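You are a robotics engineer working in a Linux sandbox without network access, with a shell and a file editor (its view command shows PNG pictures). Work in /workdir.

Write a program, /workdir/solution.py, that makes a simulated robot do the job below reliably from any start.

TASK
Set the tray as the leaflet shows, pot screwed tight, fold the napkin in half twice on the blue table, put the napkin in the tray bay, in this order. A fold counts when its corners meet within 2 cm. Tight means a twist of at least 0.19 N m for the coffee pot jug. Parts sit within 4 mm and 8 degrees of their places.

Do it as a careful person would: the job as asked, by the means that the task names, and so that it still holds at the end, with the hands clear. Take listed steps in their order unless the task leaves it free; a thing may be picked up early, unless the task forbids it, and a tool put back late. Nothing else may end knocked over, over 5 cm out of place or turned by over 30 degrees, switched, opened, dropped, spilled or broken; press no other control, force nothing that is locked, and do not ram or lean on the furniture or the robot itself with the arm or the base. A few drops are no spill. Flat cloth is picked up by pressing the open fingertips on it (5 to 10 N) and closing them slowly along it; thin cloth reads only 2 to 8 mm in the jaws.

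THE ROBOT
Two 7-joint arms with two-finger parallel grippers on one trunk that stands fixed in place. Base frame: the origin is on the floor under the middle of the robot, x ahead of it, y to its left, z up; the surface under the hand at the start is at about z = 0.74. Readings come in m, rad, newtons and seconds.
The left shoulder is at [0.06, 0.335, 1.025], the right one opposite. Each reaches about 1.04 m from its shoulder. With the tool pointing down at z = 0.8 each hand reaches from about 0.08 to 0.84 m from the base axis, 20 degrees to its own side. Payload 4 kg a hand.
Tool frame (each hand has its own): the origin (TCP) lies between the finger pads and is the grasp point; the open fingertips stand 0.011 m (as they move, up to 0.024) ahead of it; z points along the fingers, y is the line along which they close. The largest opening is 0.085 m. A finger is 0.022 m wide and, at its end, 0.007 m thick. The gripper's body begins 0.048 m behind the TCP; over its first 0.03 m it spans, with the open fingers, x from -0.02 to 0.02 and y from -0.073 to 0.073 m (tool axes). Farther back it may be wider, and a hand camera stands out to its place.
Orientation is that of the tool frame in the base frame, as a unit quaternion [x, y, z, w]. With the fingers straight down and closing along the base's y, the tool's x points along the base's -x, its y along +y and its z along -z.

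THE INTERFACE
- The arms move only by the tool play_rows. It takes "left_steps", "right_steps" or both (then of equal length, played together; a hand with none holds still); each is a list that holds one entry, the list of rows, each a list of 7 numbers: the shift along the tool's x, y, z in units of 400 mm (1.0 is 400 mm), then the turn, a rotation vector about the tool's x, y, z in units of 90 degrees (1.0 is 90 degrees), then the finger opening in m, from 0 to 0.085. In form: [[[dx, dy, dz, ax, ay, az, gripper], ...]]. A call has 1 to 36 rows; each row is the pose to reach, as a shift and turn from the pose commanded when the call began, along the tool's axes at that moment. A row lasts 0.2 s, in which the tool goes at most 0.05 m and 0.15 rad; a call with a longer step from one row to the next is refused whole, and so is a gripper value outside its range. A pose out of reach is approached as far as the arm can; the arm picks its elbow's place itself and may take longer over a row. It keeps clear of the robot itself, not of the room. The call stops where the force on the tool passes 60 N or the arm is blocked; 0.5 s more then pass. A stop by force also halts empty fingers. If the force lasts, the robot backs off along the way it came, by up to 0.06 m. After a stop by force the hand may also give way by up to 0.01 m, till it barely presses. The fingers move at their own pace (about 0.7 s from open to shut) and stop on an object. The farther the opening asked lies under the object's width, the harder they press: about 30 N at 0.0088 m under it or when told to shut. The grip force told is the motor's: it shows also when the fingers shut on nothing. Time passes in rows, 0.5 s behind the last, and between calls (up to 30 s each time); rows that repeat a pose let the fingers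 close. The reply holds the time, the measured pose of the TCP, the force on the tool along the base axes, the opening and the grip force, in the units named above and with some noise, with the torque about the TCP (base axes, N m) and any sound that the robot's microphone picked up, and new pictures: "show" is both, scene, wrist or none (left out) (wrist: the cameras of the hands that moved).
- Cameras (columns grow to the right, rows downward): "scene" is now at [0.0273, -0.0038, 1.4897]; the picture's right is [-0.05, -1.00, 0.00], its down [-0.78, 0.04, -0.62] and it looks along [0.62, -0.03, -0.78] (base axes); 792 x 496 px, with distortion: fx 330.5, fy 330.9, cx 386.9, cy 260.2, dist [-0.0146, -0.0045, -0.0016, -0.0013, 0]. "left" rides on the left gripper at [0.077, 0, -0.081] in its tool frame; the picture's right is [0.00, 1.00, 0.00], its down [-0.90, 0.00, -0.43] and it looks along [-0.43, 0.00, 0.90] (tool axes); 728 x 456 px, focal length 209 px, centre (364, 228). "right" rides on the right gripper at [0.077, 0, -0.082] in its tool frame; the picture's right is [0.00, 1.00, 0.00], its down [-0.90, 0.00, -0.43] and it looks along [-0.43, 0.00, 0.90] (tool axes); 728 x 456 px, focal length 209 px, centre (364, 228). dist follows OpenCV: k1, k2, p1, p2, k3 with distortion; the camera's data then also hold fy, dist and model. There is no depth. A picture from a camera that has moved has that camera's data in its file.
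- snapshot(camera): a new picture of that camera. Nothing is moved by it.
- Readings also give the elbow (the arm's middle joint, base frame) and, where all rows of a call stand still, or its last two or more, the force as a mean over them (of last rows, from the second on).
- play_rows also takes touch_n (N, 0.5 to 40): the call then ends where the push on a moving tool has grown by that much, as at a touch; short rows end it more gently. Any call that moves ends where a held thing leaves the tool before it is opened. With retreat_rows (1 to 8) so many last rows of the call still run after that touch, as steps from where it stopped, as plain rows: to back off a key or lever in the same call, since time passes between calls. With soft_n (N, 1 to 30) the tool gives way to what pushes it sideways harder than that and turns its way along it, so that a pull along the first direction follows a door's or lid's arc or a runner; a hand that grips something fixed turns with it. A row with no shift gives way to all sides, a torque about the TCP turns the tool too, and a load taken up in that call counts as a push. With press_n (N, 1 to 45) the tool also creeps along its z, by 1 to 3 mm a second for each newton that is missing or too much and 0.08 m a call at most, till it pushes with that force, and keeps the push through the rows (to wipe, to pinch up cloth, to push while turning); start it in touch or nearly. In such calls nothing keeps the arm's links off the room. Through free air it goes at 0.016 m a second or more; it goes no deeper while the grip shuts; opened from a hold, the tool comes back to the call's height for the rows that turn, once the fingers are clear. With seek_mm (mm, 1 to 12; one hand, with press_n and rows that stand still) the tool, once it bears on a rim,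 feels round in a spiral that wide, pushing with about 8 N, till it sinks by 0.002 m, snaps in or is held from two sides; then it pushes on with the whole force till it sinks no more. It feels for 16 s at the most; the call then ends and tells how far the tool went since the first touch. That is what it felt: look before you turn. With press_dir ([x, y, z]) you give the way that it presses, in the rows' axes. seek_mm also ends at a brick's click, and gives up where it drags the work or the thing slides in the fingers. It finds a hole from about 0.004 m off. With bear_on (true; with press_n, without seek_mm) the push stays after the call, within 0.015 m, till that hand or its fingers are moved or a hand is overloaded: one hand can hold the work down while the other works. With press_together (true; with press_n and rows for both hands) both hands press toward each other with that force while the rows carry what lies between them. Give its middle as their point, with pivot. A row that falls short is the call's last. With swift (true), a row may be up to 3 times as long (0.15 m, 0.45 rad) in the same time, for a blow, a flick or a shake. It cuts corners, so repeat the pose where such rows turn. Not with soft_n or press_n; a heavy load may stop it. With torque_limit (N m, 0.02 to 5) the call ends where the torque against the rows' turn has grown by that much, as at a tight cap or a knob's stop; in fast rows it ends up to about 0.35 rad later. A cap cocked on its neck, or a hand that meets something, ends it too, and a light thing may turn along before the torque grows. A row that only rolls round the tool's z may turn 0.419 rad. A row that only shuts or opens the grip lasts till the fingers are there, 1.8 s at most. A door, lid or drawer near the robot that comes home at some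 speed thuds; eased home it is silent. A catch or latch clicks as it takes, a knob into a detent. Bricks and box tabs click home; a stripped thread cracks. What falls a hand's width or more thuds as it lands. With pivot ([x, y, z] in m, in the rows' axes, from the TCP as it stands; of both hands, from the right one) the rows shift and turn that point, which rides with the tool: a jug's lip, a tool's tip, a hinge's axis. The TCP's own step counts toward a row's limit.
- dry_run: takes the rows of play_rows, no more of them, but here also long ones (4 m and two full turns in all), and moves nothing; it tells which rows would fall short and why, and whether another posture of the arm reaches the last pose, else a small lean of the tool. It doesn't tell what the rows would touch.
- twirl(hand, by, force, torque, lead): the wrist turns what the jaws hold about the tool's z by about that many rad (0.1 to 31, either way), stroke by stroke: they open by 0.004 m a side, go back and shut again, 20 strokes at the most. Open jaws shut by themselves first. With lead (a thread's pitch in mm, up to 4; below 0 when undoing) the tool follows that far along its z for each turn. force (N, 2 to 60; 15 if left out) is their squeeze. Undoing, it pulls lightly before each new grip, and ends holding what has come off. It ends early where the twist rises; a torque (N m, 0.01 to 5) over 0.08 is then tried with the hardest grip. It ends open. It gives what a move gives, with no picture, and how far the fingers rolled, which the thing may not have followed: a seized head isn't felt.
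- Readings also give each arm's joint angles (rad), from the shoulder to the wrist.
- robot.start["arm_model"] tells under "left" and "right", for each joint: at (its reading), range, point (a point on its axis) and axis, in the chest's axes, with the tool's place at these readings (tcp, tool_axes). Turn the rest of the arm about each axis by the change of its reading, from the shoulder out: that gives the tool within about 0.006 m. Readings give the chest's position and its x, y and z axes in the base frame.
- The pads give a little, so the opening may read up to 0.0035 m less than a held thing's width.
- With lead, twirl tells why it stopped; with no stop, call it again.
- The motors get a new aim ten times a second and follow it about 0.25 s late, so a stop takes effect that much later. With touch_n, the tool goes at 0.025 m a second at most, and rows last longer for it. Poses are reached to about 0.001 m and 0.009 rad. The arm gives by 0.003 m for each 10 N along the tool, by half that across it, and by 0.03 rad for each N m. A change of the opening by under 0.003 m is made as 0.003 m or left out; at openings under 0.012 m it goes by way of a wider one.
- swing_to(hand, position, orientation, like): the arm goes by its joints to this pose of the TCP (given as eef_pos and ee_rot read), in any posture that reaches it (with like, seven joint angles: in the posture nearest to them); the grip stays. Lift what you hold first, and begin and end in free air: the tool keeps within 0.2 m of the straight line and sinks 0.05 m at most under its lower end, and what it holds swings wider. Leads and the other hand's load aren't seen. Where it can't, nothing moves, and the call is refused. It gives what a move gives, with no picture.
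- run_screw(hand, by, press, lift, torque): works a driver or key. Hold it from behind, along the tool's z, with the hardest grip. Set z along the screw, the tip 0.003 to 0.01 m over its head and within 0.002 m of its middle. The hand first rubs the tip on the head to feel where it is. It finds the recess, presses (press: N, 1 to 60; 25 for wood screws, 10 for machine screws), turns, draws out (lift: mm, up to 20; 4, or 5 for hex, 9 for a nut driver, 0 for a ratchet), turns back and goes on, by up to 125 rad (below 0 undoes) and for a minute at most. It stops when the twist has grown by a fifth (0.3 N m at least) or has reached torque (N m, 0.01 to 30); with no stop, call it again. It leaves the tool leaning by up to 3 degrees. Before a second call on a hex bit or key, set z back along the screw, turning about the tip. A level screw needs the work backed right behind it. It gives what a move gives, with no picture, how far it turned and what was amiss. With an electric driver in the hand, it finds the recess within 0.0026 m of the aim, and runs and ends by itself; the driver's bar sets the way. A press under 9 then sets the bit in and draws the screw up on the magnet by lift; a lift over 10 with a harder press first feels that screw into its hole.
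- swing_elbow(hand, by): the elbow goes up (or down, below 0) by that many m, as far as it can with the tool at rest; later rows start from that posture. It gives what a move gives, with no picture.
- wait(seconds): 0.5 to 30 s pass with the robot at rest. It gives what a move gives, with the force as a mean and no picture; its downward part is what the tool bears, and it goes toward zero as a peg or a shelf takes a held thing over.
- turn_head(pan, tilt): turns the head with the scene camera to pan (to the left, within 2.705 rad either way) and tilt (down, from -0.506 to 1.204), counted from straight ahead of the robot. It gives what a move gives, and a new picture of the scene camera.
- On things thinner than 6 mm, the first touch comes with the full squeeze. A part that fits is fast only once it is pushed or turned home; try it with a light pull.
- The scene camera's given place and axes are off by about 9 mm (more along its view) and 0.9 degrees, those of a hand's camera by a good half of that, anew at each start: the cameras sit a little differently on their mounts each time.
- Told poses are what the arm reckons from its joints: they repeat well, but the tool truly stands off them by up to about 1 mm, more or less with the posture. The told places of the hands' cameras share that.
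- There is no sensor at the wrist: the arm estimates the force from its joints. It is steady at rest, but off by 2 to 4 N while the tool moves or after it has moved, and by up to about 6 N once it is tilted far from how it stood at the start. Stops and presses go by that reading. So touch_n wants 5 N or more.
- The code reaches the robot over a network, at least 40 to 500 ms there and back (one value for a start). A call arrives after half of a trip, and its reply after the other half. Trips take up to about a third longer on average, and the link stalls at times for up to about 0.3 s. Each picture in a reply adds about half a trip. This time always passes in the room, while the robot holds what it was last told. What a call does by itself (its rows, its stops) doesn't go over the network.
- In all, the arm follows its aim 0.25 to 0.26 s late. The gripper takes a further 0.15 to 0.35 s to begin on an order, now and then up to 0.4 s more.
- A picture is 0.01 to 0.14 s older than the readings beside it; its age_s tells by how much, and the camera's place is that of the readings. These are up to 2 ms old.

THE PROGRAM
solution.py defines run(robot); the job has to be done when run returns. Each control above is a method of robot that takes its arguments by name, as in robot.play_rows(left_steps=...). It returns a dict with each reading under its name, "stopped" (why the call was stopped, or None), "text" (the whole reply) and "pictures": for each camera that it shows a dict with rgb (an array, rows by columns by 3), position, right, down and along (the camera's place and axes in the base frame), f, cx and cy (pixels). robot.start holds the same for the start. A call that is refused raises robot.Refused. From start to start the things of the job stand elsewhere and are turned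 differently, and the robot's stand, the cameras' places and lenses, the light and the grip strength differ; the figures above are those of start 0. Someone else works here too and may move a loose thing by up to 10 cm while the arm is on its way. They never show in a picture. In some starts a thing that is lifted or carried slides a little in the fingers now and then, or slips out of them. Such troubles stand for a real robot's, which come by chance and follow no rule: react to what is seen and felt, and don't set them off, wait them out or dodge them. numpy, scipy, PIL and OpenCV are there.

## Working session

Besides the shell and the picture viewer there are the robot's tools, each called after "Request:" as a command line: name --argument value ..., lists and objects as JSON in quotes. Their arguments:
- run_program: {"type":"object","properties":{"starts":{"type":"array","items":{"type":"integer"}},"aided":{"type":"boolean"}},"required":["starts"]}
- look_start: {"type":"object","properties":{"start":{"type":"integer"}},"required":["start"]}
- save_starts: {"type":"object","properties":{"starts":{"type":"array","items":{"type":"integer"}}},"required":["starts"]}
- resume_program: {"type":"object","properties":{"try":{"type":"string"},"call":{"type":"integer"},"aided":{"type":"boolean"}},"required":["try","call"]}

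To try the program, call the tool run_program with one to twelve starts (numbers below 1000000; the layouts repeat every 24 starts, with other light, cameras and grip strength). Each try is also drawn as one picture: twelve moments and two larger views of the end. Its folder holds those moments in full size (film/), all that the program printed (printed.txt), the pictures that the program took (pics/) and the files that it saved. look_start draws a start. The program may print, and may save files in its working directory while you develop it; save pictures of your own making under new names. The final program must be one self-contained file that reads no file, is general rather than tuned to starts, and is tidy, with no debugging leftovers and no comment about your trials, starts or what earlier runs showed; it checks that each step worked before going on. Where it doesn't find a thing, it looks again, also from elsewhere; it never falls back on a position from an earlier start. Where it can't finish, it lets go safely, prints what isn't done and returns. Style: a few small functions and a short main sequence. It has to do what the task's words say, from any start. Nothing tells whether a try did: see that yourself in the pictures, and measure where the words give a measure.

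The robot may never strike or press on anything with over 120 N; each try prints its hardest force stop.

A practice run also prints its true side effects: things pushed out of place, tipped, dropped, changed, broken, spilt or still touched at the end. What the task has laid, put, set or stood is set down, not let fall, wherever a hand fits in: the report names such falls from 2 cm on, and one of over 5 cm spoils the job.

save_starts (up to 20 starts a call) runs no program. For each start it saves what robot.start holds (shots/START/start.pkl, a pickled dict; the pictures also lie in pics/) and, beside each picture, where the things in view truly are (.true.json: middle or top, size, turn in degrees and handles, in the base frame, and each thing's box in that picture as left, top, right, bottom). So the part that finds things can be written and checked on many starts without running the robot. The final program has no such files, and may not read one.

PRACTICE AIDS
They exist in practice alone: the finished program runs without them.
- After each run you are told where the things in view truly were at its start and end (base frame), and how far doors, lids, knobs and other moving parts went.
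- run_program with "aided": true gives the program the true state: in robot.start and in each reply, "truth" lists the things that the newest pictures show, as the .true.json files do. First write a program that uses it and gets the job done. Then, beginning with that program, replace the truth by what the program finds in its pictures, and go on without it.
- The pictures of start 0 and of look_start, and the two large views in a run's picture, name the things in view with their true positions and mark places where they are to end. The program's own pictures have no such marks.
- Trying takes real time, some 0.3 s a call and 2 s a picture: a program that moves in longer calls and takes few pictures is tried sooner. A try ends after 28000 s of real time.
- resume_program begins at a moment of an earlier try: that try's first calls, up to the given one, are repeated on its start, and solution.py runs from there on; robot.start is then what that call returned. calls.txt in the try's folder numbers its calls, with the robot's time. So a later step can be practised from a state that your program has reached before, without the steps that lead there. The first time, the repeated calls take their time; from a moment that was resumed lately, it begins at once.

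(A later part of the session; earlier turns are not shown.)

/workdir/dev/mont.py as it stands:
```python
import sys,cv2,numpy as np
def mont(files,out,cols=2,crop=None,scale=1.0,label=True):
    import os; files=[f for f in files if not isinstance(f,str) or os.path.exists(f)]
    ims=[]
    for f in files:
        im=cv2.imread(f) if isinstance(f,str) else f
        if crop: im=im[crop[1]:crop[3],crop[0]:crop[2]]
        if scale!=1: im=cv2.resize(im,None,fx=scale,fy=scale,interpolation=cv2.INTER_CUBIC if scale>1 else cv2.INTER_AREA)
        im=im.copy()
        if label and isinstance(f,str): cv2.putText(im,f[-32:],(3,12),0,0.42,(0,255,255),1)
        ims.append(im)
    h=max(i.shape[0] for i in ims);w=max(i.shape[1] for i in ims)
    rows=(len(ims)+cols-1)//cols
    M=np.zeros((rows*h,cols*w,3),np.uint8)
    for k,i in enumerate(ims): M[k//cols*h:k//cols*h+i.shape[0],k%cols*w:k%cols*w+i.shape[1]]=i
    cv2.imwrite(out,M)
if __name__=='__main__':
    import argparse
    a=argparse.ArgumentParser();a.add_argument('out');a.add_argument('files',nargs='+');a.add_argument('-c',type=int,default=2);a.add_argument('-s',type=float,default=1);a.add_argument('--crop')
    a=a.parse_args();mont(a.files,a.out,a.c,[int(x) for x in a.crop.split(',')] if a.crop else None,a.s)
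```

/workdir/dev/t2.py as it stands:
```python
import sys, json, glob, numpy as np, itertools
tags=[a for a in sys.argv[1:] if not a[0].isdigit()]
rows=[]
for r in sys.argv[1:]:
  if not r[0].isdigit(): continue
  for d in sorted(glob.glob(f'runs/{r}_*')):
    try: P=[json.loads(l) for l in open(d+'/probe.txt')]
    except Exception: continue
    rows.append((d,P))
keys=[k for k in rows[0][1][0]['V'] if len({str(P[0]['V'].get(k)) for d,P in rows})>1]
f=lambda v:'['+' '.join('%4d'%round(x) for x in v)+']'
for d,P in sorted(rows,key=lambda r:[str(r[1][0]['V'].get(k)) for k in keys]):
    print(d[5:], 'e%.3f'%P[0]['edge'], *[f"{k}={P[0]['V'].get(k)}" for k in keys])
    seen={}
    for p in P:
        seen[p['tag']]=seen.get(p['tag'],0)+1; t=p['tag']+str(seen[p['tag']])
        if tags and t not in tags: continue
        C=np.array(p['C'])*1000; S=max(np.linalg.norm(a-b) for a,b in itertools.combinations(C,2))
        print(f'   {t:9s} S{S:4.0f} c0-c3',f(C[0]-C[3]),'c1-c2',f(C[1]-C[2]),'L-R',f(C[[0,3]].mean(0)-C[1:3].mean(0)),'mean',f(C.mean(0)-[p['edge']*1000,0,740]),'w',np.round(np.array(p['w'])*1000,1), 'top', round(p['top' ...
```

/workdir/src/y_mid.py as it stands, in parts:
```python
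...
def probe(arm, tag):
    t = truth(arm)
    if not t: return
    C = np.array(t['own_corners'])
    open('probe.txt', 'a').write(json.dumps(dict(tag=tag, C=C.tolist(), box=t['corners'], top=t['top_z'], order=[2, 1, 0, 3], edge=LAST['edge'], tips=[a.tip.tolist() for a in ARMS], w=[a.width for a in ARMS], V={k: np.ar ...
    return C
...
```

View /workdir/v/m.png

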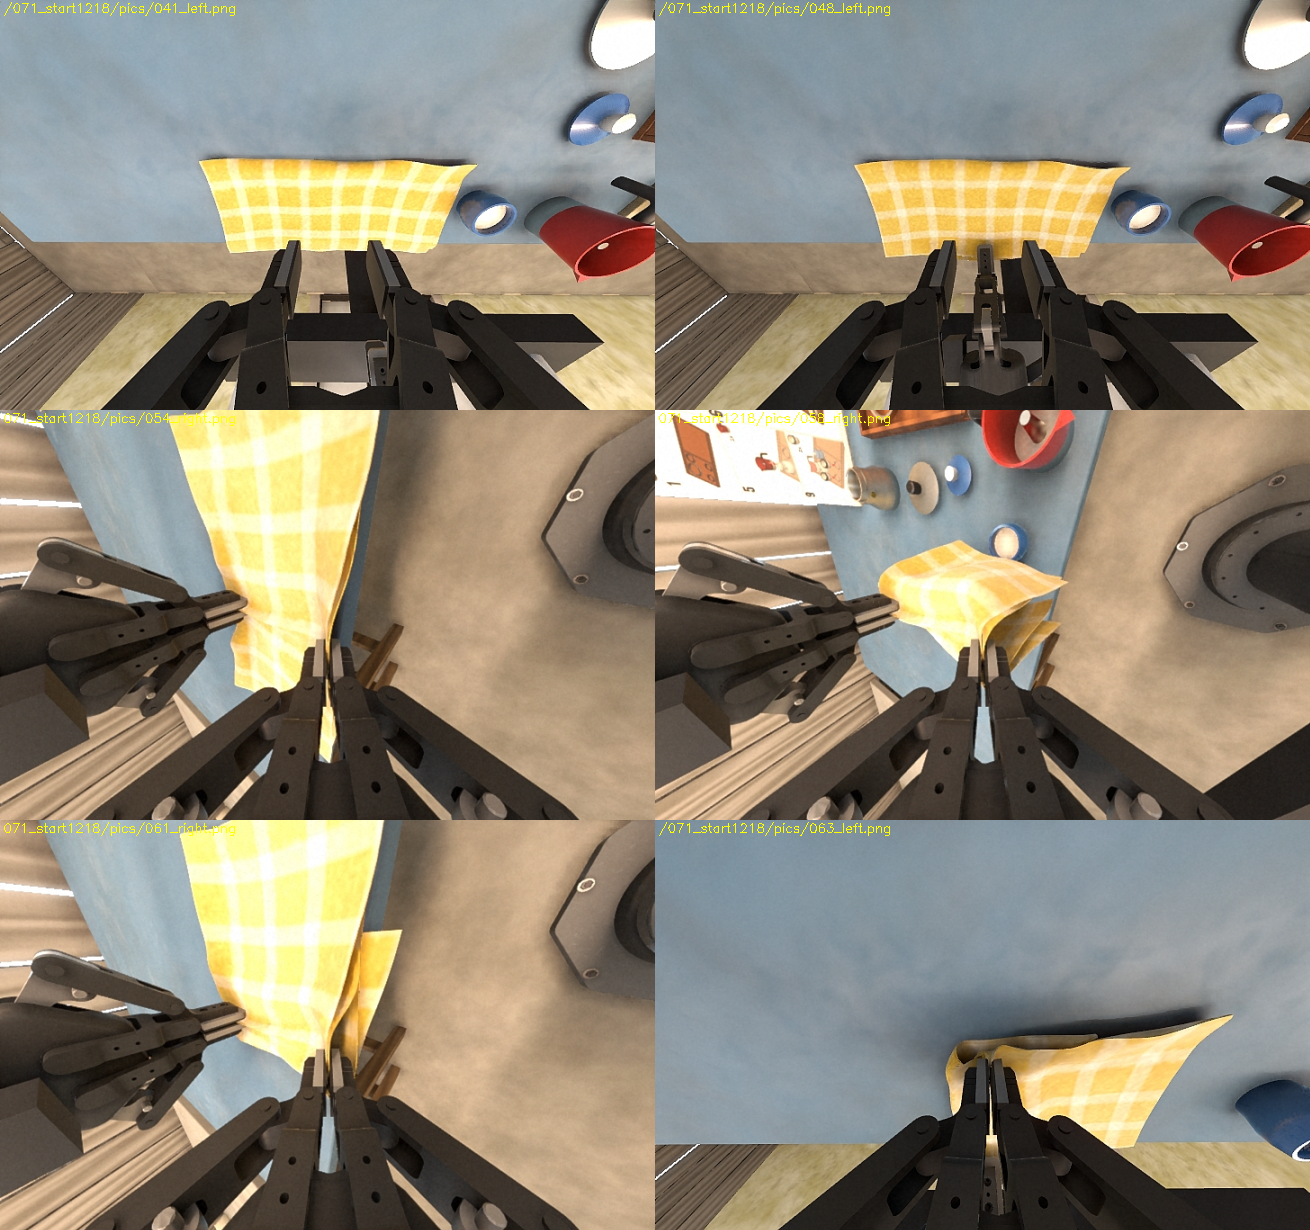

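View /workdir/v/m2.png

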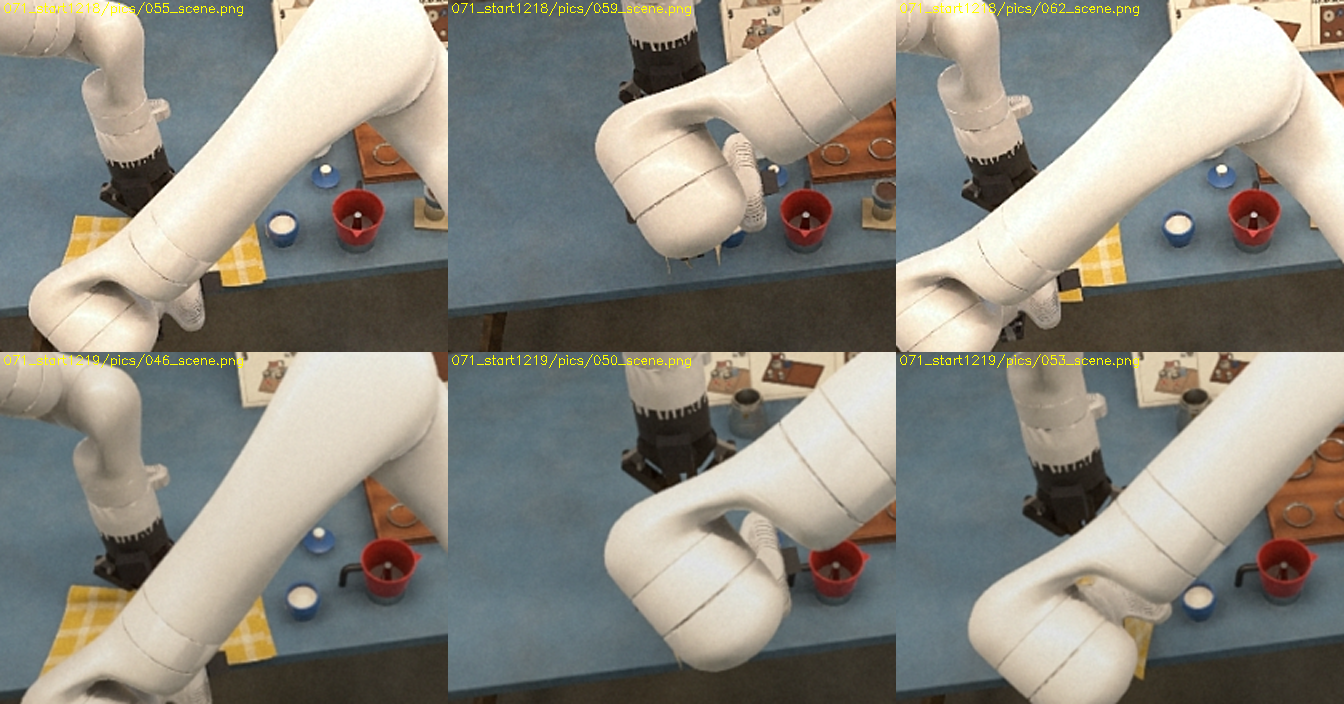

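```bash
cd /workdir; python dev/t2.py 060 flip1 let_go2 pat1 | cut -c1-170; ls runs/060_*/ | head -20; ls runs/060_start*/solution.py 2>/dev/null | head -1
```

```text
060_start1202 e0.355 lean1=0.15 skew=0 cuts=[12, 25, 28, 31, 34] w=0.012
   flip1     S  64 c0-c3 [ -14   -5   19] c1-c2 [   7    8    1] L-R [   2   20   50] mean [  46    5   26] w [2.3 2.9] top 78
   let_go2   S  24 c0-c3 [  -1  -16  -17] c1-c2 [   7    8    1] L-R [   1    1   11] mean [  45   -4    7] w [24.1 24.1] top 58
   pat1      S  24 c0-c3 [  -1  -16  -17] c1-c2 [   7    8    1] L-R [   1    1   11] mean [  45   -4    7] w [24.1  0. ] top 58
060_start1205 e0.355 lean1=0.15 skew=0 cuts=[12, 25, 28, 31, 34] w=0.02
   flip1     S  43 c0-c3 [  -3    6    4] c1-c2 [  -4    6    3] L-R [  20    7   34] mean [ -12   22   15] w [2.  2.4] top 34
   let_go2   S  49 c0-c3 [  10  -17   -1] c1-c2 [  -1    4    1] L-R [  22  -24   21] mean [ -16    4   -9] w [24.  23.6] top 21
   pat1      S  49 c0-c3 [  10  -16   -1] c1-c2 [  -1    4    0] L-R [  22  -25   20] mean [ -17    4   -9] w [24.  0.] top 21
060_start1218 e0.454 lean1=0.15 skew=0 cuts=[] w=0.012
   flip1     S  46 c0-c3 [  -7    1    9] c1-c2 [  -3    5    9] L-R [  12    7   35] mean [ -14   15   15] w [2.1 2.1] top 37
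   let_go2   S  15 c0-c3 [  -6    2   -4] c1-c2 [  -2    4    5] L-R [   5   -4    8] mean [ -17    9    0] w [24.4 23.9] top 23
   pat1      S  20 c0-c3 [  -3   -6  -12] c1-c2 [  -3    4    5] L-R [   7  -13    4] mean [ -19    6   -4] w [24.4  0. ] top 23
060_start1234 e0.403 lean1=0.15 skew=0.06 cuts=[12, 25, 28, 31, 34] w=0.02
   flip1     S  47 c0-c3 [  -6    0    6] c1-c2 [  -2    4    6] L-R [  19    7   38] mean [ -15   16   17] w [2.8 2.4] top 39
   let_go2   S  31 c0-c3 [  -8    0   -6] c1-c2 [  -2    4    6] L-R [  20  -14    9] mean [ -14    6   -2] w [24.  23.6] top 21
   pat1      S  34 c0-c3 [  -6   -9   -2] c1-c2 [  -2    4    6] L-R [  20  -22    8] mean [ -14    2   -3] w [24.  0.] top 21
060_start1203 e0.454 lean1=0.45 skew=0 cuts=[] w=0.012
   flip1     S  45 c0-c3 [  -6   -9    7] c1-c2 [  -7   10    0] L-R [  16    0   36] mean [  -3    8   19] w [2.  2.4] top 41
   let_go2   S  41 c0-c3 [   5  -15  -16] c1-c2 [  -7   11    0] L-R [  15  -22    8] mean [  -4   -4    5] w [24.1 24.5] top 27
   pat1      S  50 c0-c3 [   5  -21   -3] c1-c2 [  -7   11    0] L-R [  15  -29    2] mean [  -4   -7    2] w [24.1  0. ] top 27
060_start1227 e0.454 lean1=0.45 skew=0 cuts=[] w=0.012
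   flip1     S  42 c0-c3 [ -11    1   14] c1-c2 [  -4    3    5] L-R [  12    3   32] mean [ -11   10   12] w [2. 2.] top 35
   let_go2   S  26 c0-c3 [  13    1   -4] c1-c2 [  -4    3    5] L-R [  10    2   20] mean [ -12   10    6] w [23.5 24.1] top 27
   pat1      S  22 c0-c3 [  12    0   -6] c1-c2 [  -4    3    4] L-R [  11   -2   15] mean [ -10    6    4] w [23.5  0. ] top 26
060_start1210 e0.406 lean1=0.45 skew=0.06 cuts=[12, 25, 28, 31, 34] w=0.012
   flip1     S  52 c0-c3 [  -5    2    7] c1-c2 [  -1    5    6] L-R [  16   14   40] mean [ -16   15   18] w [3.2 2. ] top 42
   let_go2   S  22 c0-c3 [  -6    2   -7] c1-c2 [  -2    4    6] L-R [  10   -1   12] mean [ -19    6    1] w [24. 24.] top 31
   pat1      S  17 c0-c3 [  -6    3   -6] c1-c2 [  -2    5    6] L-R [   8    2    8] mean [ -19    4   -1] w [24.  0.] top 31
060_start1219 e0.403 lean1=0.45 skew=0.06 cuts=[] w=0.012
   flip1     S  49 c0-c3 [  -2    6    4] c1-c2 [  -1    6    5] L-R [  26    6   36] mean [ -17   27   16] w [2.  3.1] top 37
   let_go2   S  27 c0-c3 [   2   -9   -4] c1-c2 [  -2    6    5] L-R [  15  -12   10] mean [ -19   18   -4] w [24.2 24.6] top 35
   pat1      S  27 c0-c3 [   2   -9   -4] c1-c2 [  -2    5    5] L-R [  15  -13   12] mean [ -19   18   -5] w [24.2  0. ] top 35
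runs/060_start1202/:
calls.txt
film
film.png
log.txt
pics
printed.txt
probe.txt
rec.json
solution.py

runs/060_start1203/:
calls.txt
film
film.png
log.txt
pics
printed.txt
probe.txt
rec.json
runs/060_start1202/solution.py
```

```bash
cd /workdir; grep -n "log('flipped'" -A8 runs/060_start1203/solution.py | cut -c1-200; tail -45 runs/060_start1203/solution.py | cut -c1-220 | head -30; ls runs/064_*/pics | head -60 | tr '\n' ' '
```

```text
1233:    log('flipped', np.array([left.width, right.width]))
1234-    aside = [*[right.tip] * 4, *line(right.tip, right.tip - 0.035 * across + 0.003 * UP, 5)]
1235-    move({left: by_tips([left.tip] * 9, left.R, [0.012, 0.018] + [0.024] * 7), right: by_tips(aside, right.R, 0.012)})
1236-    let_go([left, right])
1237-    left.go(np.array([0.55, 0.4, 0.95]))
1238-    pat(right, np.array([table.edge + 0.018, lying[1] + 0.025, TABLE]), frame(Y, 0 * X))
1239-    right.go(level(lying, 0.92) + 0.05 * X, frame(Y, 0.25 * Y))
1240-    corners = find_napkin([right], lying); check('square', corners)
1241-    check_size(corners, 0.145, 0.145, "the napkin's second fold has gone awry")
        if b < 36: probe(ARMS[1], f'row{b}'); ARMS[0].robot.snapshot(camera='left')

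def fold_second(left, right, table, spine):
    ends = []
    for aside in (-0.205, 0.065):
        right.go(level(spine, 0.88) - 0.115 * X + aside * Y, frame(Y, 0.25 * Y))
        ends.append(find_napkin([right], spine, 0.001))
    _, held, lying, _ = corners = np.r_[ends[1][:2], ends[0][2:]]; check('strip', corners)
    slant = np.interp(table.edge, [0.37, 0.455], [0.25, 0.03])
    right.swing(level(spine, 0.87) - 0.16 * X, sideways(slant, -1), like=[0.7, 1.1, -0.9, 1.5, 1.7, 1.1, 2.7])
    scoop(right, table.edge, held[1] - 0.017, slant, -1, 2)
    across = unit(held - lying)
    ahead, heading = np.cross(across, UP), 2 * bearing(across) - np.pi - slant
    def mirrored(tip, further, beyond, height):
        way = 2 * (tip - (held + lying) / 2) @ across + beyond
        return level(tip - way * across + further * ahead, TABLE + height)
    flip({left: (mirrored(left.tip, *V['L']), frame(across, -0.25 * ahead)),
          right: (mirrored(right.tip, *V['R']), sideways(heading, 1))})
    if V['exit'] == 'side':
        aside = [*[right.tip] * 4, *line(right.tip, right.tip - 0.035 * across + 0.003 * UP, 5)]
        move({left: by_tips([left.tip] * 9, left.R, [0.012, 0.018] + [0.024] * 7), right: by_tips(aside, right.R, 0.012)})
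        let_go([left, right])
    else:
        w = V['w']; start = right.tip + (w - 0.012) / 2 * right.R[:, 1] * np.sign(right.R[2, 1])
        move({right: by_tips([*[start] * 4, *line(start, start - 0.045 * ahead, 9)], right.R, w)})
        probe(right, 'out')
        let_go([left, right])
    left.go(np.array([0.55, 0.4, 0.95]))
    pat(right, np.array([table.edge + 0.018, lying[1] + 0.025, TABLE]), frame(Y, 0 * X))
    right.go(level(lying, 0.92) + 0.05 * X, frame(Y, 0.25 * Y))
runs/064_start1203/pics: 000_left.json 000_left.png 000_right.json 000_right.png 000_scene.json 000_scene.png 005_left.json 005_left.png 006_right.json 006_right.png 008_left.json 008_left.png 009_right.json 009_right.png 012_left.json 012_left.png 013_right.json 013_right.png 015_left.json 015_left.png 016_right.json 016_right.png 019_left.json 019_left.png 020_right.json 020_right.png 022_left.json 022_left.png 023_right.json 023_right.png 030_left.json 030_left.png 031_right.json 031_right.png 035_left.json 035_left.png 036_right.json 036_right.png 042_right.json 042_right.png 047_right.json 047_right.png 050_right.json 050_right.png 053_right.json 053_right.png 056_right.json 056_right.png 059_right.json 059_right.png 064_right.json 064_right.png 067_right.json 067_right.png 071_right.json 071_right.png 078_right.json 078_right.png 080_right.json 
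```

```bash
cd /workdir; ls runs/065_*/pics | grep -v json | head -70 | tr '\n' ' '; python dev/t2.py 065 flip1 let_go2 let_go3 pat1 | cut -c1-170; python dev/t2.py 069 flip1 let_go2 pat1 pat2 | cut -c1-150
```

```text
runs/065_start1205/pics: 000_left.png 000_right.png 000_scene.png 010_left.png 014_left.png 025_right.png 031_right.png 036_right.png 038_right.png 039_left.png 042_right.png 043_left.png 045_right.png 046_left.png 048_right.png 049_left.png 052_right.png 053_left.png 055_right.png 056_left.png 058_right.png 059_left.png 061_right.png 062_left.png 065_right.png 066_left.png 067_right.png 071_right.png 078_right.png 079_right.png  runs/065_start1219/pics: 000_left.png 000_right.png 000_scene.png 010_left.png 014_left.png 025_right.png 031_right.png 036_right.png 038_right.png 039_left.png 042_right.png 043_left.png 045_right.png 046_left.png 049_right.png 050_left.png 052_right.png 053_left.png 055_right.png 056_left.png 059_right.png 060_left.png 062_right.png 063_left.png 066_right.png 067_left.png 068_right.png 072_right.png 080_right.png 081_right.png  runs/065_start1227/pics: 000_left.png 000_right.png 000_scene.png 010_left.png 014_left.png 065_start1205 e0.354
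   flip1     S  42 c0-c3 [  -4    5    7] c1-c2 [  -2    6    5] L-R [  11   14   31] mean [ -19   26   13] w [2.  2.4] top 32
   let_go2   S  18 c0-c3 [  -6   -9   -4] c1-c2 [  -2    6    2] L-R [   1    4   11] mean [ -23   21    0] w [24.  24.4] top 30
   pat1      S  17 c0-c3 [  -6   -9   -4] c1-c2 [  -1    5    2] L-R [   0    4   10] mean [ -23   20   -1] w [24.  0.] top 30
065_start1219 e0.405
   flip1     S  50 c0-c3 [  -5   -1    6] c1-c2 [  -5    4    3] L-R [  14   14   42] mean [ -14   14   16] w [3.5 2.3] top 40
   let_go2   S  22 c0-c3 [ -10   -1   -8] c1-c2 [  -6    4    4] L-R [   3   -4   15] mean [ -20    5    4] w [24.2 24.2] top 23
   pat1      S  20 c0-c3 [  -1  -11  -16] c1-c2 [  -6    4    3] L-R [   4  -12    6] mean [ -20    1   -3] w [24.2  0. ] top 23
065_start1227 e0.454
   flip1     S  49 c0-c3 [  -6    0    8] c1-c2 [  -2    2    2] L-R [  21    9   40] mean [ -15   16   18] w [3.7 2. ] top 42
   let_go2   S  19 c0-c3 [ -12    2   -8] c1-c2 [  -2    3    3] L-R [   5   -6   10] mean [ -22    7    2] w [24.5 24.1] top 24
   pat1      S  22 c0-c3 [ -15    3   -7] c1-c2 [  -3    3    3] L-R [   3   -7   14] mean [ -26    1   -8] w [24.5  0. ] top 25
065_start1234 e0.405
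   flip1     S  44 c0-c3 [  -7    1    9] c1-c2 [  -5    4    3] L-R [  15    8   36] mean [ -14   22   16] w [2.  2.4] top 39
   let_go2   S  21 c0-c3 [ -14    7    2] c1-c2 [  -5    4    3] L-R [   8    2   14] mean [ -19   19    5] w [24. 24.] top 24
   pat1      S  16 c0-c3 [ -13    7   -3] c1-c2 [  -5    4    3] L-R [   6    2    5] mean [ -20   19    0] w [24.  0.] top 25
069_start1205 e0.354 R=[0.004, -0.001, 0.014]
   flip1     S  46 c0-c3 [  -6    2    8] c1-c2 [  -4    2    5] L-R [   3   21   34] mean [ -17   16   13] w [2.4 2. ] top 34
   let_go2   S  29 c0-c3 [ -12    8    7] c1-c2 [  -5    3    6] L-R [   0   12   14] mean [ -18   13    3] w [24.4 24. ] top 21
   pat1      S  24 c0-c3 [ -13   13   -1] c1-c2 [  -5    3    6] L-R [  -2   12    6] mean [ -19   12   -1] w [24.4  0. ] top 20
   pat2      S  20 c0-c3 [ -11    8   -3] c1-c2 [  -6   -2    1] L-R [  -6   11    2] mean [ 194 -510    8] w [24.4  0. ] top 28
069_start1229 e0.354 R=[0.004, -0.001, 0.014]
   flip1     S  48 c0-c3 [  -6    0    5] c1-c2 [  -1    6    6] L-R [  16   10   40] mean [ -15   20   18] w [2.  2.4] top 40
   let_go2   S  17 c0-c3 [  -3    3   -4] c1-c2 [  -2    4    6] L-R [  12   -4    7] mean [ -17   12    0] w [24.  24.4] top 26
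   pat1      S  21 c0-c3 [  -4   11   -1] c1-c2 [  -2    5    5] L-R [  11   -8    3] mean [ -17   10   -1] w [24.  0.] top 26
   pat2      S  23 c0-c3 [  -7   15   -1] c1-c2 [  -5    0    1] L-R [   9  -10    1] mean [ 192 -513    8] w [24.  0.] top 30
069_start1234 e0.405 R=[0.004, -0.001, 0.014]
   flip1     S  48 c0-c3 [  -6    2    8] c1-c2 [  -2    4    5] L-R [  15   14   38] mean [ -15   21   16] w [1.6 2.4] top 39
   let_go2   S  25 c0-c3 [ -14    9    3] c1-c2 [  -3    5    5] L-R [   4    2   19] mean [ -20   14    6] w [24.  24.4] top 27
   pat1      S  16 c0-c3 [ -13    8   -4] c1-c2 [  -3    5    5] L-R [   3    2    6] mean [ -20   14   -1] w [24.  0.] top 27
   pat2      S  13 c0-c3 [ -12    4   -4] c1-c2 [  -6   -3    1] L-R [   0   -2    2] mean [ 190 -512    9] w [24.  0.] top 30
069_start1258 e0.405 R=[0.004, -0.001, 0.014]
   flip1     S  41 c0-c3 [  -7    2    8] c1-c2 [  -2    2    3] L-R [  12   10   34] mean [ -15   21   15] w [1.9 2.9] top 36
   let_go2   S  14 c0-c3 [ -10    9   -3] c1-c2 [  -3    3    3] L-R [   4    4    4] mean [ -19   18    0] w [23.7 23.7] top 27
   pat1      S  14 c0-c3 [ -10    9   -4] c1-c2 [  -3    3    3] L-R [   2    4    4] mean [ -19   18    0] w [23.7  0. ] top 27
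   pat2      S  12 c0-c3 [ -11    5   -3] c1-c2 [  -5   -3    1] L-R [   1   -1    2] mean [ 194 -513    8] w [23.7  0. ] top 31
069_start1275 e0.454 R=[0.004, -0.001, 0.014]
   flip1     S  51 c0-c3 [  -6    1    8] c1-c2 [  -1    3    5] L-R [  18   11   40] mean [ -16   19   18] w [2.  2.4] top 42
   let_go2   S  26 c0-c3 [ -13    0   -4] c1-c2 [  -2    3    5] L-R [   4    0   20] mean [ -24   15    2] w [24. 24.] top 33
   pat1      S  19 c0-c3 [ -12    2   -6] c1-c2 [  -2    3    5] L-R [   1    2   12] mean [ -25   16   -2] w [24.  0.] top 33
   pat2      S  13 c0-c3 [ -10   -1   -7] c1-c2 [  -5   -3    1] L-R [  -2    2    8] mean [ 189 -564   12] w [24.  0.] top 46
069_start1203 e0.454 R=[0.004, -0.001, 0.019]
   flip1     S  55 c0-c3 [  -7    4   10] c1-c2 [  -1    2    6] L-R [  17   11   44] mean [ -13   18   20] w [2.  2.4] top 47
   let_go2   S  22 c0-c3 [ -14   -1   -4] c1-c2 [  -1    3    5] L-R [   4   -1   16] mean [ -20   12    4] w [24.1 24.1] top 30
   pat1      S  14 c0-c3 [ -13    3   -4] c1-c2 [  -1    3    5] L-R [   2    0    8] mean [ -21   12   -1] w [24.1  0. ] top 30
   pat2      S  13 c0-c3 [ -11    2   -4] c1-c2 [  -6   -2    1] L-R [  -2   -1    8] mean [ 193 -566   11] w [24.1  0. ] top 39
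069_start1210 e0.405 R=[0.004, -0.001, 0.019]
   flip1     S  55 c0-c3 [  -7    3    9] c1-c2 [  -3    0    5] L-R [  13   16   44] mean [ -12   16   18] w [2.7 2. ] top 45
   let_go2   S  13 c0-c3 [  -4   -9   -8] c1-c2 [  -3    0    2] L-R [   4   -6    6] mean [ -17    5   -3] w [24.5 24. ] top 27
   pat1      S  13 c0-c3 [  -4   -8   -9] c1-c2 [  -2    1    2] L-R [   4   -6    6] mean [ -18    6   -3] w [24.5  0. ] top 27
   pat2      S  17 c0-c3 [  -4  -13   -4] c1-c2 [  -5   -6    0] L-R [  -2   -6    3] mean [ 195 -513    8] w [24.5  0. ] top 38
069_start1219 e0.405 R=[0.004, -0.001, 0.019]
   flip1     S  56 c0-c3 [  -6    4    7] c1-c2 [ -10    7   -3] L-R [  14   16   47] mean [ -14   22   17] w [2.3 3.1] top 44
   let_go2   S  24 c0-c3 [  -8    5   -7] c1-c2 [ -11    7   -4] L-R [   0    8   16] mean [ -21   18    0] w [24.2 24.2] top 21
   pat1      S  16 c0-c3 [  -7    6   -5] c1-c2 [ -10    7   -3] L-R [   0    6    7] mean [ -21   17   -4] w [24.2  0. ] top 20
   pat2      S  14 c0-c3 [  -5    3   -4] c1-c2 [ -14    0    0] L-R [  -4    2    4] mean [ 190 -510    9] w [24.2  0. ] top 30
069_start1227 e0.454 R=[0.004, -0.001, 0.019]
   flip1     S  52 c0-c3 [  -5   -1    7] c1-c2 [  -4    5    1] L-R [  16   13   44] mean [ -13   15   20] w [2.4 2. ] top 46
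   let_go2   S  18 c0-c3 [ -10    1  -11] c1-c2 [  -4    4    2] L-R [   1   -6    8] mean [ -21    5    2] w [23.5 24.1] top 26
   pat1      S  23 c0-c3 [  -6   -2  -14] c1-c2 [  -4    5    1] L-R [   2  -14    8] mean [ -18   -4    2] w [23.5  0. ] top 28
   pat2      S  28 c0-c3 [  -5  -11   -2] c1-c2 [  -8   -3    1] L-R [  -4  -19    4] mean [ 192 -560    9] w [23.5  0. ] top 25
069_start1243 e0.405 R=[0.004, -0.001, 0.019]
   flip1     S  51 c0-c3 [  -5   -1    7] c1-c2 [  -4    5    1] L-R [  14   14   43] mean [ -13   14   19] w [2. 2.] top 44
   let_go2   S  23 c0-c3 [ -14   -1   -9] c1-c2 [  -4    5    3] L-R [   2  -10   13] mean [ -20    2    4] w [24.4 24.1] top 25
   pat1      S  31 c0-c3 [  -7  -12  -16] c1-c2 [  -3    5    0] L-R [   7  -22    4] mean [ -16   -4   -3] w [24.4  0. ] top 27
   pat2      S  30 c0-c3 [   0  -23   -3] c1-c2 [  -8    1    0] L-R [  -6  -17    2] mean [ 188 -505    8] w [24.4  0. ] top 39
069_start1251 e0.454 R=[0.004, -0.001, 0.019]
   flip1     S  53 c0-c3 [  -7    2    9] c1-c2 [  -3    2    4] L-R [  18   11   44] mean [ -14   20   19] w [2.  2.5] top 45
   let_go2   S  21 c0-c3 [ -12    1   -4] c1-c2 [  -3    2    4] L-R [   4    0   15] mean [ -21   15    2] w [24. 24.] top 22
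   pat1      S  13 c0-c3 [ -11    1   -3] c1-c2 [  -3    2    4] L-R [   3    2    8] mean [ -21   16    0] w [24.  0.] top 22
   pat2      S  10 c0-c3 [  -9   -1   -5] c1-c2 [  -7   -4    1] L-R [  -1   -2    5] mean [ 192 -564   10] w [24.  0.] top 37
069_start1253 e0.354 R=[0.004, -0.001, 0.019]
   flip1     S  52 c0-c3 [  -7    3   11] c1-c2 [  -3    5    4] L-R [  15    9   42] mean [ -18   24   14] w [1.9 2.4] top 40
   let_go2   S  19 c0-c3 [  -7   -6   -8] c1-c2 [  -3    5    5] L-R [  10    0    8] mean [ -20   19   -2] w [24.3 23.7] top 23
   pat1      S  18 c0-c3 [  -6   -6   -7] c1-c2 [  -3    5    5] L-R [  10    0    7] mean [ -21   19   -2] w [24.3  0. ] top 23
   pat2      S  18 c0-c3 [  -8  -14   -8] c1-c2 [  -6   -3    0] L-R [   6   -4    5] mean [ 194 -515   10] w [24.3  0. ] top 46
```

```bash
cd /workdir; rm -f v/m.png; a=runs/065_start1205/pics; b=runs/065_start1219/pics; python dev/mont.py v/m.png $a/036_right.png $a/065_right.png $a/066_left.png $a/071_right.png $b/066_right.png $b/067_left.png $b/072_right.png $b/080_right.png -c 2 -s 0.95 --crop 30,60,700,400
```

```text
(no output)
```

View /workdir/v/m.png

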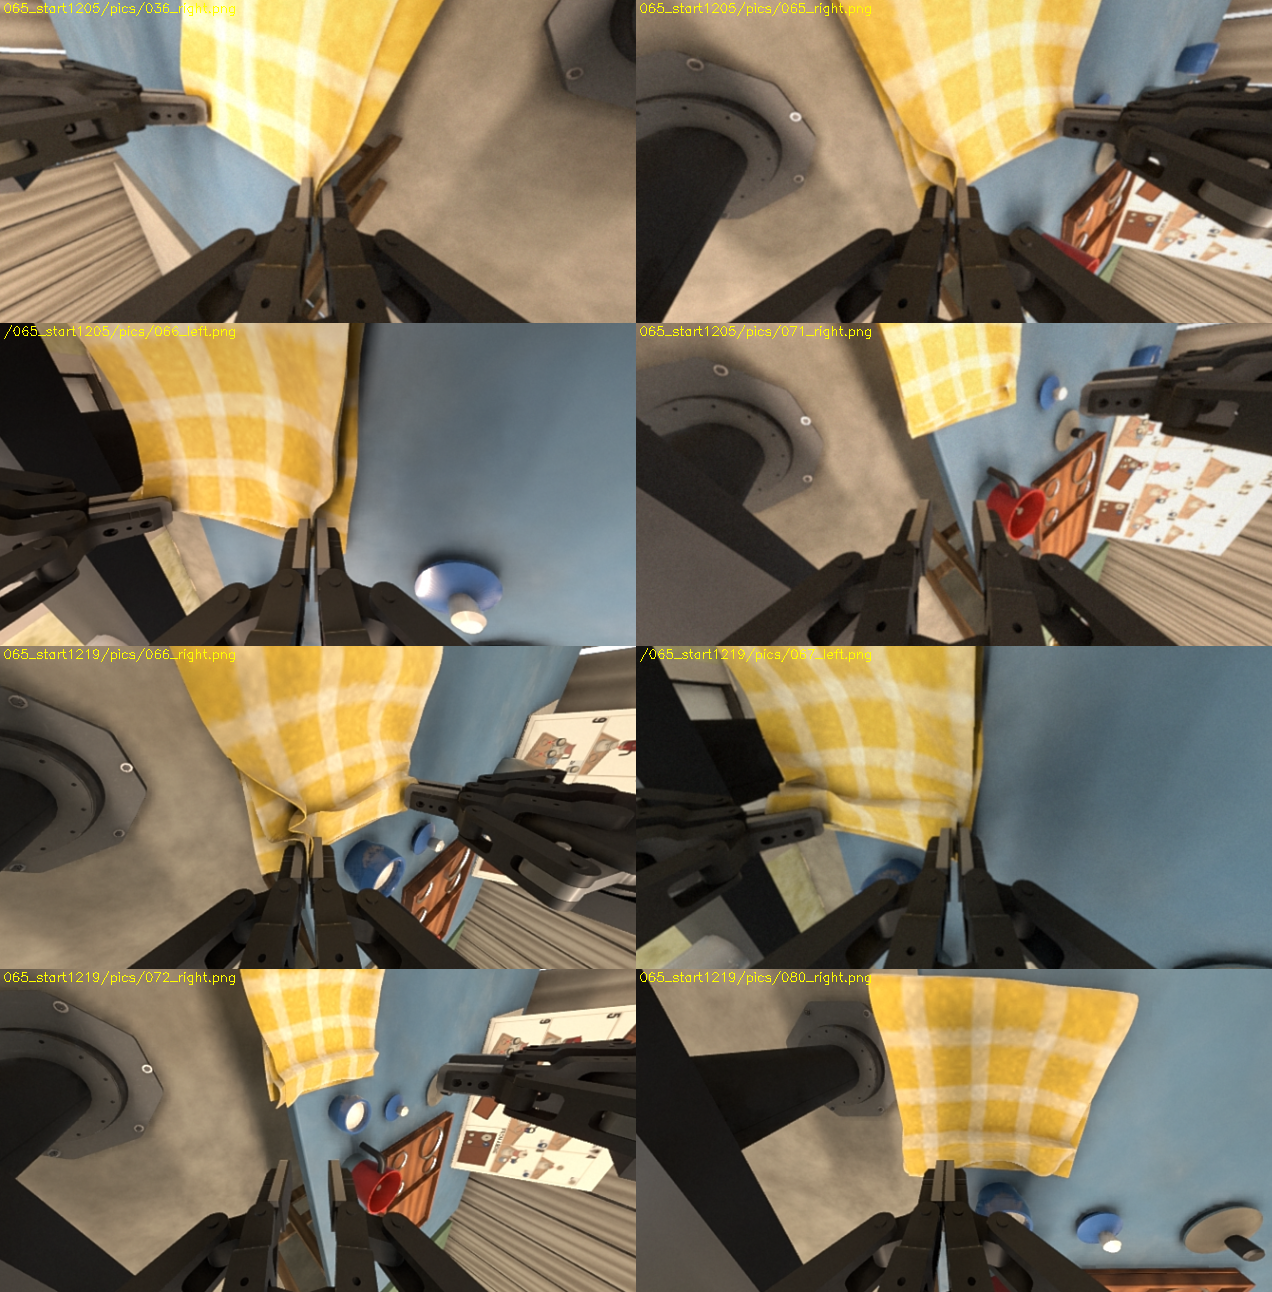

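```bash
cd /workdir; cat > dev/t3.py <<'E'
import sys, json, glob, numpy as np
for r in sys.argv[1:]:
  for d in sorted(glob.glob(f'runs/{r}_*')):
    try: P=[json.loads(l) for l in open(d+'/probe.txt')]
    except Exception: continue
    tags=[p['tag'] for p in P]
    if 'flip' not in tags: continue
    i=tags.index('scoop'); b0=np.array(P[i]['C'])[1:3].mean(0)
    s=''
    for p in P[i+1:tags.index('flip')+1]:
        b=(np.array(p['C'])[1:3].mean(0)-b0)*1000; s+=f" {p['tag'][3:]:>2s}({b[0]:3.0f},{b[1]:3.0f})"
    f=P[tags.index('flip')]; box=np.array(f['box']); C=np.array(f['C'])
    L=(box[:,1].max()-C[1:3,1].mean())*1000
    e=P[tags.index('pat')] if 'pat' in tags else f; E=np.array(e['C'])*1000; m=E[1:3].mean(0)
    print(d[5:8],d[-4:],'e%.2f'%P[0]['edge'],s,'| bottom len %.0f'%L,'| c0',np.round(E[0]-m).astype(int),'c3',np.round(E[3]-m).astype(int),'w',np.round(np.array(f['w'])*1e3,1), 'apex',max(f['V'].get('rise',[0,[0.095]])[1]))
E
python dev/t3.py 060 065; python dev/t3.py 064 066 067 068 069
```

```text
060 1202 e0.35  12(  0, -1) 25( -1,  0) 28( -1,  0) 31( -1,  0) 34(  0,  0)  p(  0,  0) | bottom len 145 | c0 [ 0 -7  2] c3 [ 2  9 20] w [2.3 2.9] apex 0.095
060 1203 e0.45   p( -4,  3) | bottom len 131 | c0 [ 18 -40   0] c3 [ 12 -18   3] w [2.  2.4] apex 0.095
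060 1205 e0.35  12( -2,  3) 25( -3,  8) 28( -3,  8) 31( -3,  8) 34( -4,  8)  p( -3,  5) | bottom len 133 | c0 [ 26 -33  20] c3 [ 16 -17  21] w [2.  2.4] apex 0.095
060 1210 e0.41  12(  0, -3) 25( -1,  0) 28( -1,  0) 31(  0,  0) 34(  0, -1)  p( -3, -6) | bottom len 137 | c0 [5 4 5] c3 [11  0 11] w [3.2 2. ] apex 0.095
060 1218 e0.45   p( -1, -3) | bottom len 134 | c0 [  6 -16  -2] c3 [  8 -10  10] w [2.1 2.1] apex 0.095
060 1219 e0.40   p(-10, 12) | bottom len 134 | c0 [ 16 -18  10] c3 [14 -8 14] w [2.  3.1] apex 0.095
060 1227 e0.45   p(  1, -6) | bottom len 132 | c0 [17 -2 12] c3 [ 5 -2 18] w [2. 2.] apex 0.095
060 1234 e0.40  12(  1, -2) 25( -1,  0) 28( -2,  1) 31( -2,  1) 34( -3,  1)  p( -6, -1) | bottom len 134 | c0 [ 17 -27   7] c3 [ 23 -18   9] w [2.8 2.4] apex 0.095
065 1205 e0.35   3(  0,  0)  7( -1,  0) 12( -1,  1) 18( -2,  2) 25( -2,  4) 28( -2,  3) 31( -2,  3) 34( -2,  3) 36( -4,  4)  p( -4,  4) | bottom len 145 | c0 [-2  0  8] c3 [ 4  8 12] w [2.  2.4] apex 0.095
065 1219 e0.40   3(  0,  0)  7(  0,  0) 12(  1, -3) 18(  1, -3) 25(  0, -2) 28( -1, -1) 31(  0, -1) 34( -1, -2) 36( -3, -2)  p( -3, -2) | bottom len 134 | c0 [  3 -17  -2] c3 [ 4 -6 14] w [3.5 2.3] apex 0.095
065 1227 e0.45   3(  0, -1)  7(  1, -1) 12(  1, -3) 18(  1, -3) 25(  1, -1) 28( -1, -1) 31(  0, -1) 34( -2, -1) 36( -7,  1)  p( -7,  1) | bottom len 135 | c0 [-4 -6 10] c3 [10 -8 18] w [3.7 2. ] apex 0.095
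065 1234 e0.40   3(  0,  0)  7( -1,  1) 12( -2,  2) 18( -3,  5) 25( -3,  5) 28( -3,  5) 31( -3,  5) 34( -3,  5) 36( -4,  7)  p( -4,  6) | bottom len 138 | c0 [0 6 4] c3 [12 -1  6] w [2.  2.4] apex 0.095
064 1203 e0.45   p( -2,  6) | bottom len 128 | c0 [-4 -4  6] c3 [  6 -12   5] w [2.  2.7] apex 0.095
064 1205 e0.35   p( -1, -7) | bottom len 135 | c0 [-10   6   2] c3 [-4  2  6] w [2.4 2. ] apex 0.095
064 1210 e0.41   p( -1, -2) | bottom len 141 | c0 [ 1 -8  6] c3 [3 3 9] w [2.7 2. ] apex 0.095
064 1218 e0.45   p( -2, -6) | bottom len 134 | c0 [-10   6   3] c3 [-2  3  8] w [2.3 2.1] apex 0.095
064 1219 e0.40   p( -7,  6) | bottom len 132 | c0 [-2  2  8] c3 [ 8 -3 12] w [2.  2.7] apex 0.095
064 1227 e0.45   p( -6,  1) | bottom len 134 | c0 [  0 -22  -6] c3 [  3 -14   4] w [2.4 2. ] apex 0.095
064 1229 e0.35   p( -4,  5) | bottom len 135 | c0 [0 5 4] c3 [12 -8  4] w [2.  2.9] apex 0.095
064 1234 e0.40   p( -5,  5) | bottom len 134 | c0 [7 2 4] c3 [16 -5  8] w [2.  2.4] apex 0.095
066 1203 e0.45   p( -3,  5) | bottom len 142 | c0 [-8  3  6] c3 [ 2  5 12] w [2.  2.4] apex 0.095
066 1205 e0.35   p( -4,  6) | bottom len 137 | c0 [ 4  1 12] c3 [ 6  3 16] w [2.  2.4] apex 0.095
066 1210 e0.40   p(  2, -7) | bottom len 148 | c0 [-11   2  -9] c3 [-9  6  2] w [2.  2.5] apex 0.095
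066 1218 e0.45   p( -6,  2) | bottom len 133 | c0 [-6  4 10] c3 [ 6 -5 16] w [2.1 2.1] apex 0.095
066 1219 e0.40   p(  1, -7) | bottom len 144 | c0 [-10  -6 -14] c3 [-9  4 -2] w [2.  2.3] apex 0.095
066 1227 e0.45   p( -5,  3) | bottom len 145 | c0 [-8  8  2] c3 [ 0  6 12] w [2. 2.] apex 0.095
066 1229 e0.35   p( -4,  2) | bottom len 137 | c0 [-4  8  8] c3 [7 2 8] w [2.  2.4] apex 0.095
066 1234 e0.40   p( -4,  5) | bottom len 134 | c0 [-4  6  2] c3 [ 9 -2  8] w [2.  2.4] apex 0.095
066 1242 e0.45   p( -7,  3) | bottom len 134 | c0 [  1 -18   0] c3 [ 17 -18  15] w [2.2 2.5] apex 0.095
066 1243 e0.40   p( -2,  2) | bottom len 132 | c0 [-10  -1   6] c3 [ 0  4 14] w [2. 2.] apex 0.095
067 1203 e0.45   p( -5,-12) | bottom len 147 | c0 [ 2 16  6] c3 [11 14 12] w [2.  2.7] apex 0.065
067 1205 e0.35   p( -2, -6) | bottom len 146 | c0 [ 0 -2  2] c3 [ 4  8 11] w [2.8 2. ] apex 0.08
067 1210 e0.40   p( -6,-15) | bottom len 146 | c0 [-2 20  6] c3 [14  6 12] w [2. 2.] apex 0.065
067 1219 e0.40   p( -5,-12) | bottom len 146 | c0 [-8 19  8] c3 [ 2 17 10] w [3.1 2. ] apex 0.065
067 1227 e0.45   p( -6, -2) | bottom len 144 | c0 [1 8 8] c3 [11 10 12] w [2. 2.] apex 0.065
067 1229 e0.35   p( -5,  3) | bottom len 133 | c0 [10  0  5] c3 [10 -3  8] w [2.  2.4] apex 0.08
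067 1234 e0.40   p( -4, -5) | bottom len 144 | c0 [-4 13  4] c3 [ 6 10  8] w [2.  2.4] apex 0.08
067 1242 e0.45   p( -4,-10) | bottom len 142 | c0 [-5 16  7] c3 [ 7 10 10] w [2.5 2.2] apex 0.08
067 1243 e0.40   p( -5, -4) | bottom len 142 | c0 [-1  8  6] c3 [ 9 11 14] w [2.  2.3] apex 0.065
067 1251 e0.45   p( -5,  3) | bottom len 144 | c0 [9 2 8] c3 [14  2 12] w [2.  3.2] apex 0.065
068 1203 e0.45   p( -4,  6) | bottom len 147 | c0 [ 1 -6  2] c3 [5 0 8] w [2.4 2.4] apex 0.087
068 1205 e0.35   p( -2, -3) | bottom len 146 | c0 [-8 10  2] c3 [ 2 10  8] w [2.  2.4] apex 0.087
068 1210 e0.40   p( -5,  5) | bottom len 136 | c0 [  2 -18   2] c3 [113 122  30] w [2.  1.5] apex 0.087
068 1219 e0.40   p( -2,  0) | bottom len 142 | c0 [-12   8   4] c3 [-6  9 10] w [2.  2.3] apex 0.087
068 1227 e0.45   p( -1, -3) | bottom len 141 | c0 [-16  14   2] c3 [-6  5  9] w [2. 2.] apex 0.087
068 1229 e0.35   p( -2, -6) | bottom len 144 | c0 [-3  8 -1] c3 [-2  6 15] w [2.9 2.4] apex 0.087
068 1234 e0.40   p(  4,-16) | bottom len 154 | c0 [-12  17   4] c3 [-6 19 13] w [2.4 2. ] apex 0.087
068 1243 e0.40   p( -4,  1) | bottom len 142 | c0 [-7  5  2] c3 [0 2 8] w [2.  2.3] apex 0.087
068 1251 e0.45   p( -4,  2) | bottom len 143 | c0 [-2  8  5] c3 [ 2  5 10] w [2. 2.] apex 0.087
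068 1253 e0.35   p( -4,  6) | bottom len 147 | c0 [8 0 4] c3 [8 6 9] w [1.9 2.9] apex 0.087
068 1258 e0.40   p(  3,-14) | bottom len 152 | c0 [-14  22  -6] c3 [-4 12  4] w [2.4 2.4] apex 0.087
068 1277 e0.35   p( -2,  1) | bottom len 144 | c0 [-7  4  0] c3 [ 2 14  8] w [2.8 3.1] apex 0.087
069 1203 e0.45   p( -4,  3) | bottom len 135 | c0 [-4  2  6] c3 [ 8 -2 10] w [2.  2.4] apex 0.088
069 1205 e0.35   p(  1, -8) | bottom len 147 | c0 [-8 18  5] c3 [4 6 6] w [2.4 2. ] apex 0.088
069 1210 e0.40   p(  0, -3) | bottom len 142 | c0 [  2 -10   1] c3 [ 6 -2 10] w [2.7 2. ] apex 0.088
069 1219 e0.40   p( -3,  1) | bottom len 140 | c0 [-3 10  4] c3 [ 4  4 10] w [2.3 3.1] apex 0.088
069 1227 e0.45   p( -5, -2) | bottom len 134 | c0 [ -1 -16   2] c3 [  5 -14  16] w [2.4 2. ] apex 0.088
069 1229 e0.35   p( -3,  4) | bottom len 132 | c0 [ 9 -2  2] c3 [ 13 -14   4] w [2.  2.4] apex 0.088
069 1234 e0.40   p( -3,  1) | bottom len 137 | c0 [-4  6  4] c3 [10 -2  8] w [1.6 2.4] apex 0.088
069 1243 e0.40   p( -2, -3) | bottom len 133 | c0 [  4 -28  -4] c3 [ 10 -16  12] w [2. 2.] apex 0.088
069 1251 e0.45   p( -5,  3) | bottom len 139 | c0 [-2  2  6] c3 [8 1 9] w [2.  2.5] apex 0.088
069 1253 e0.35   p( -5,  5) | bottom len 138 | c0 [ 8 -4  4] c3 [14  2 10] w [1.9 2.4] apex 0.088
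069 1258 e0.40   p( -3,  3) | bottom len 139 | c0 [-2  8  2] c3 [8 0 6] w [1.9 2.9] apex 0.088
069 1275 e0.45   p( -5,  3) | bottom len 139 | c0 [-5  4 10] c3 [ 7  2 16] w [2.  2.4] apex 0.088
```

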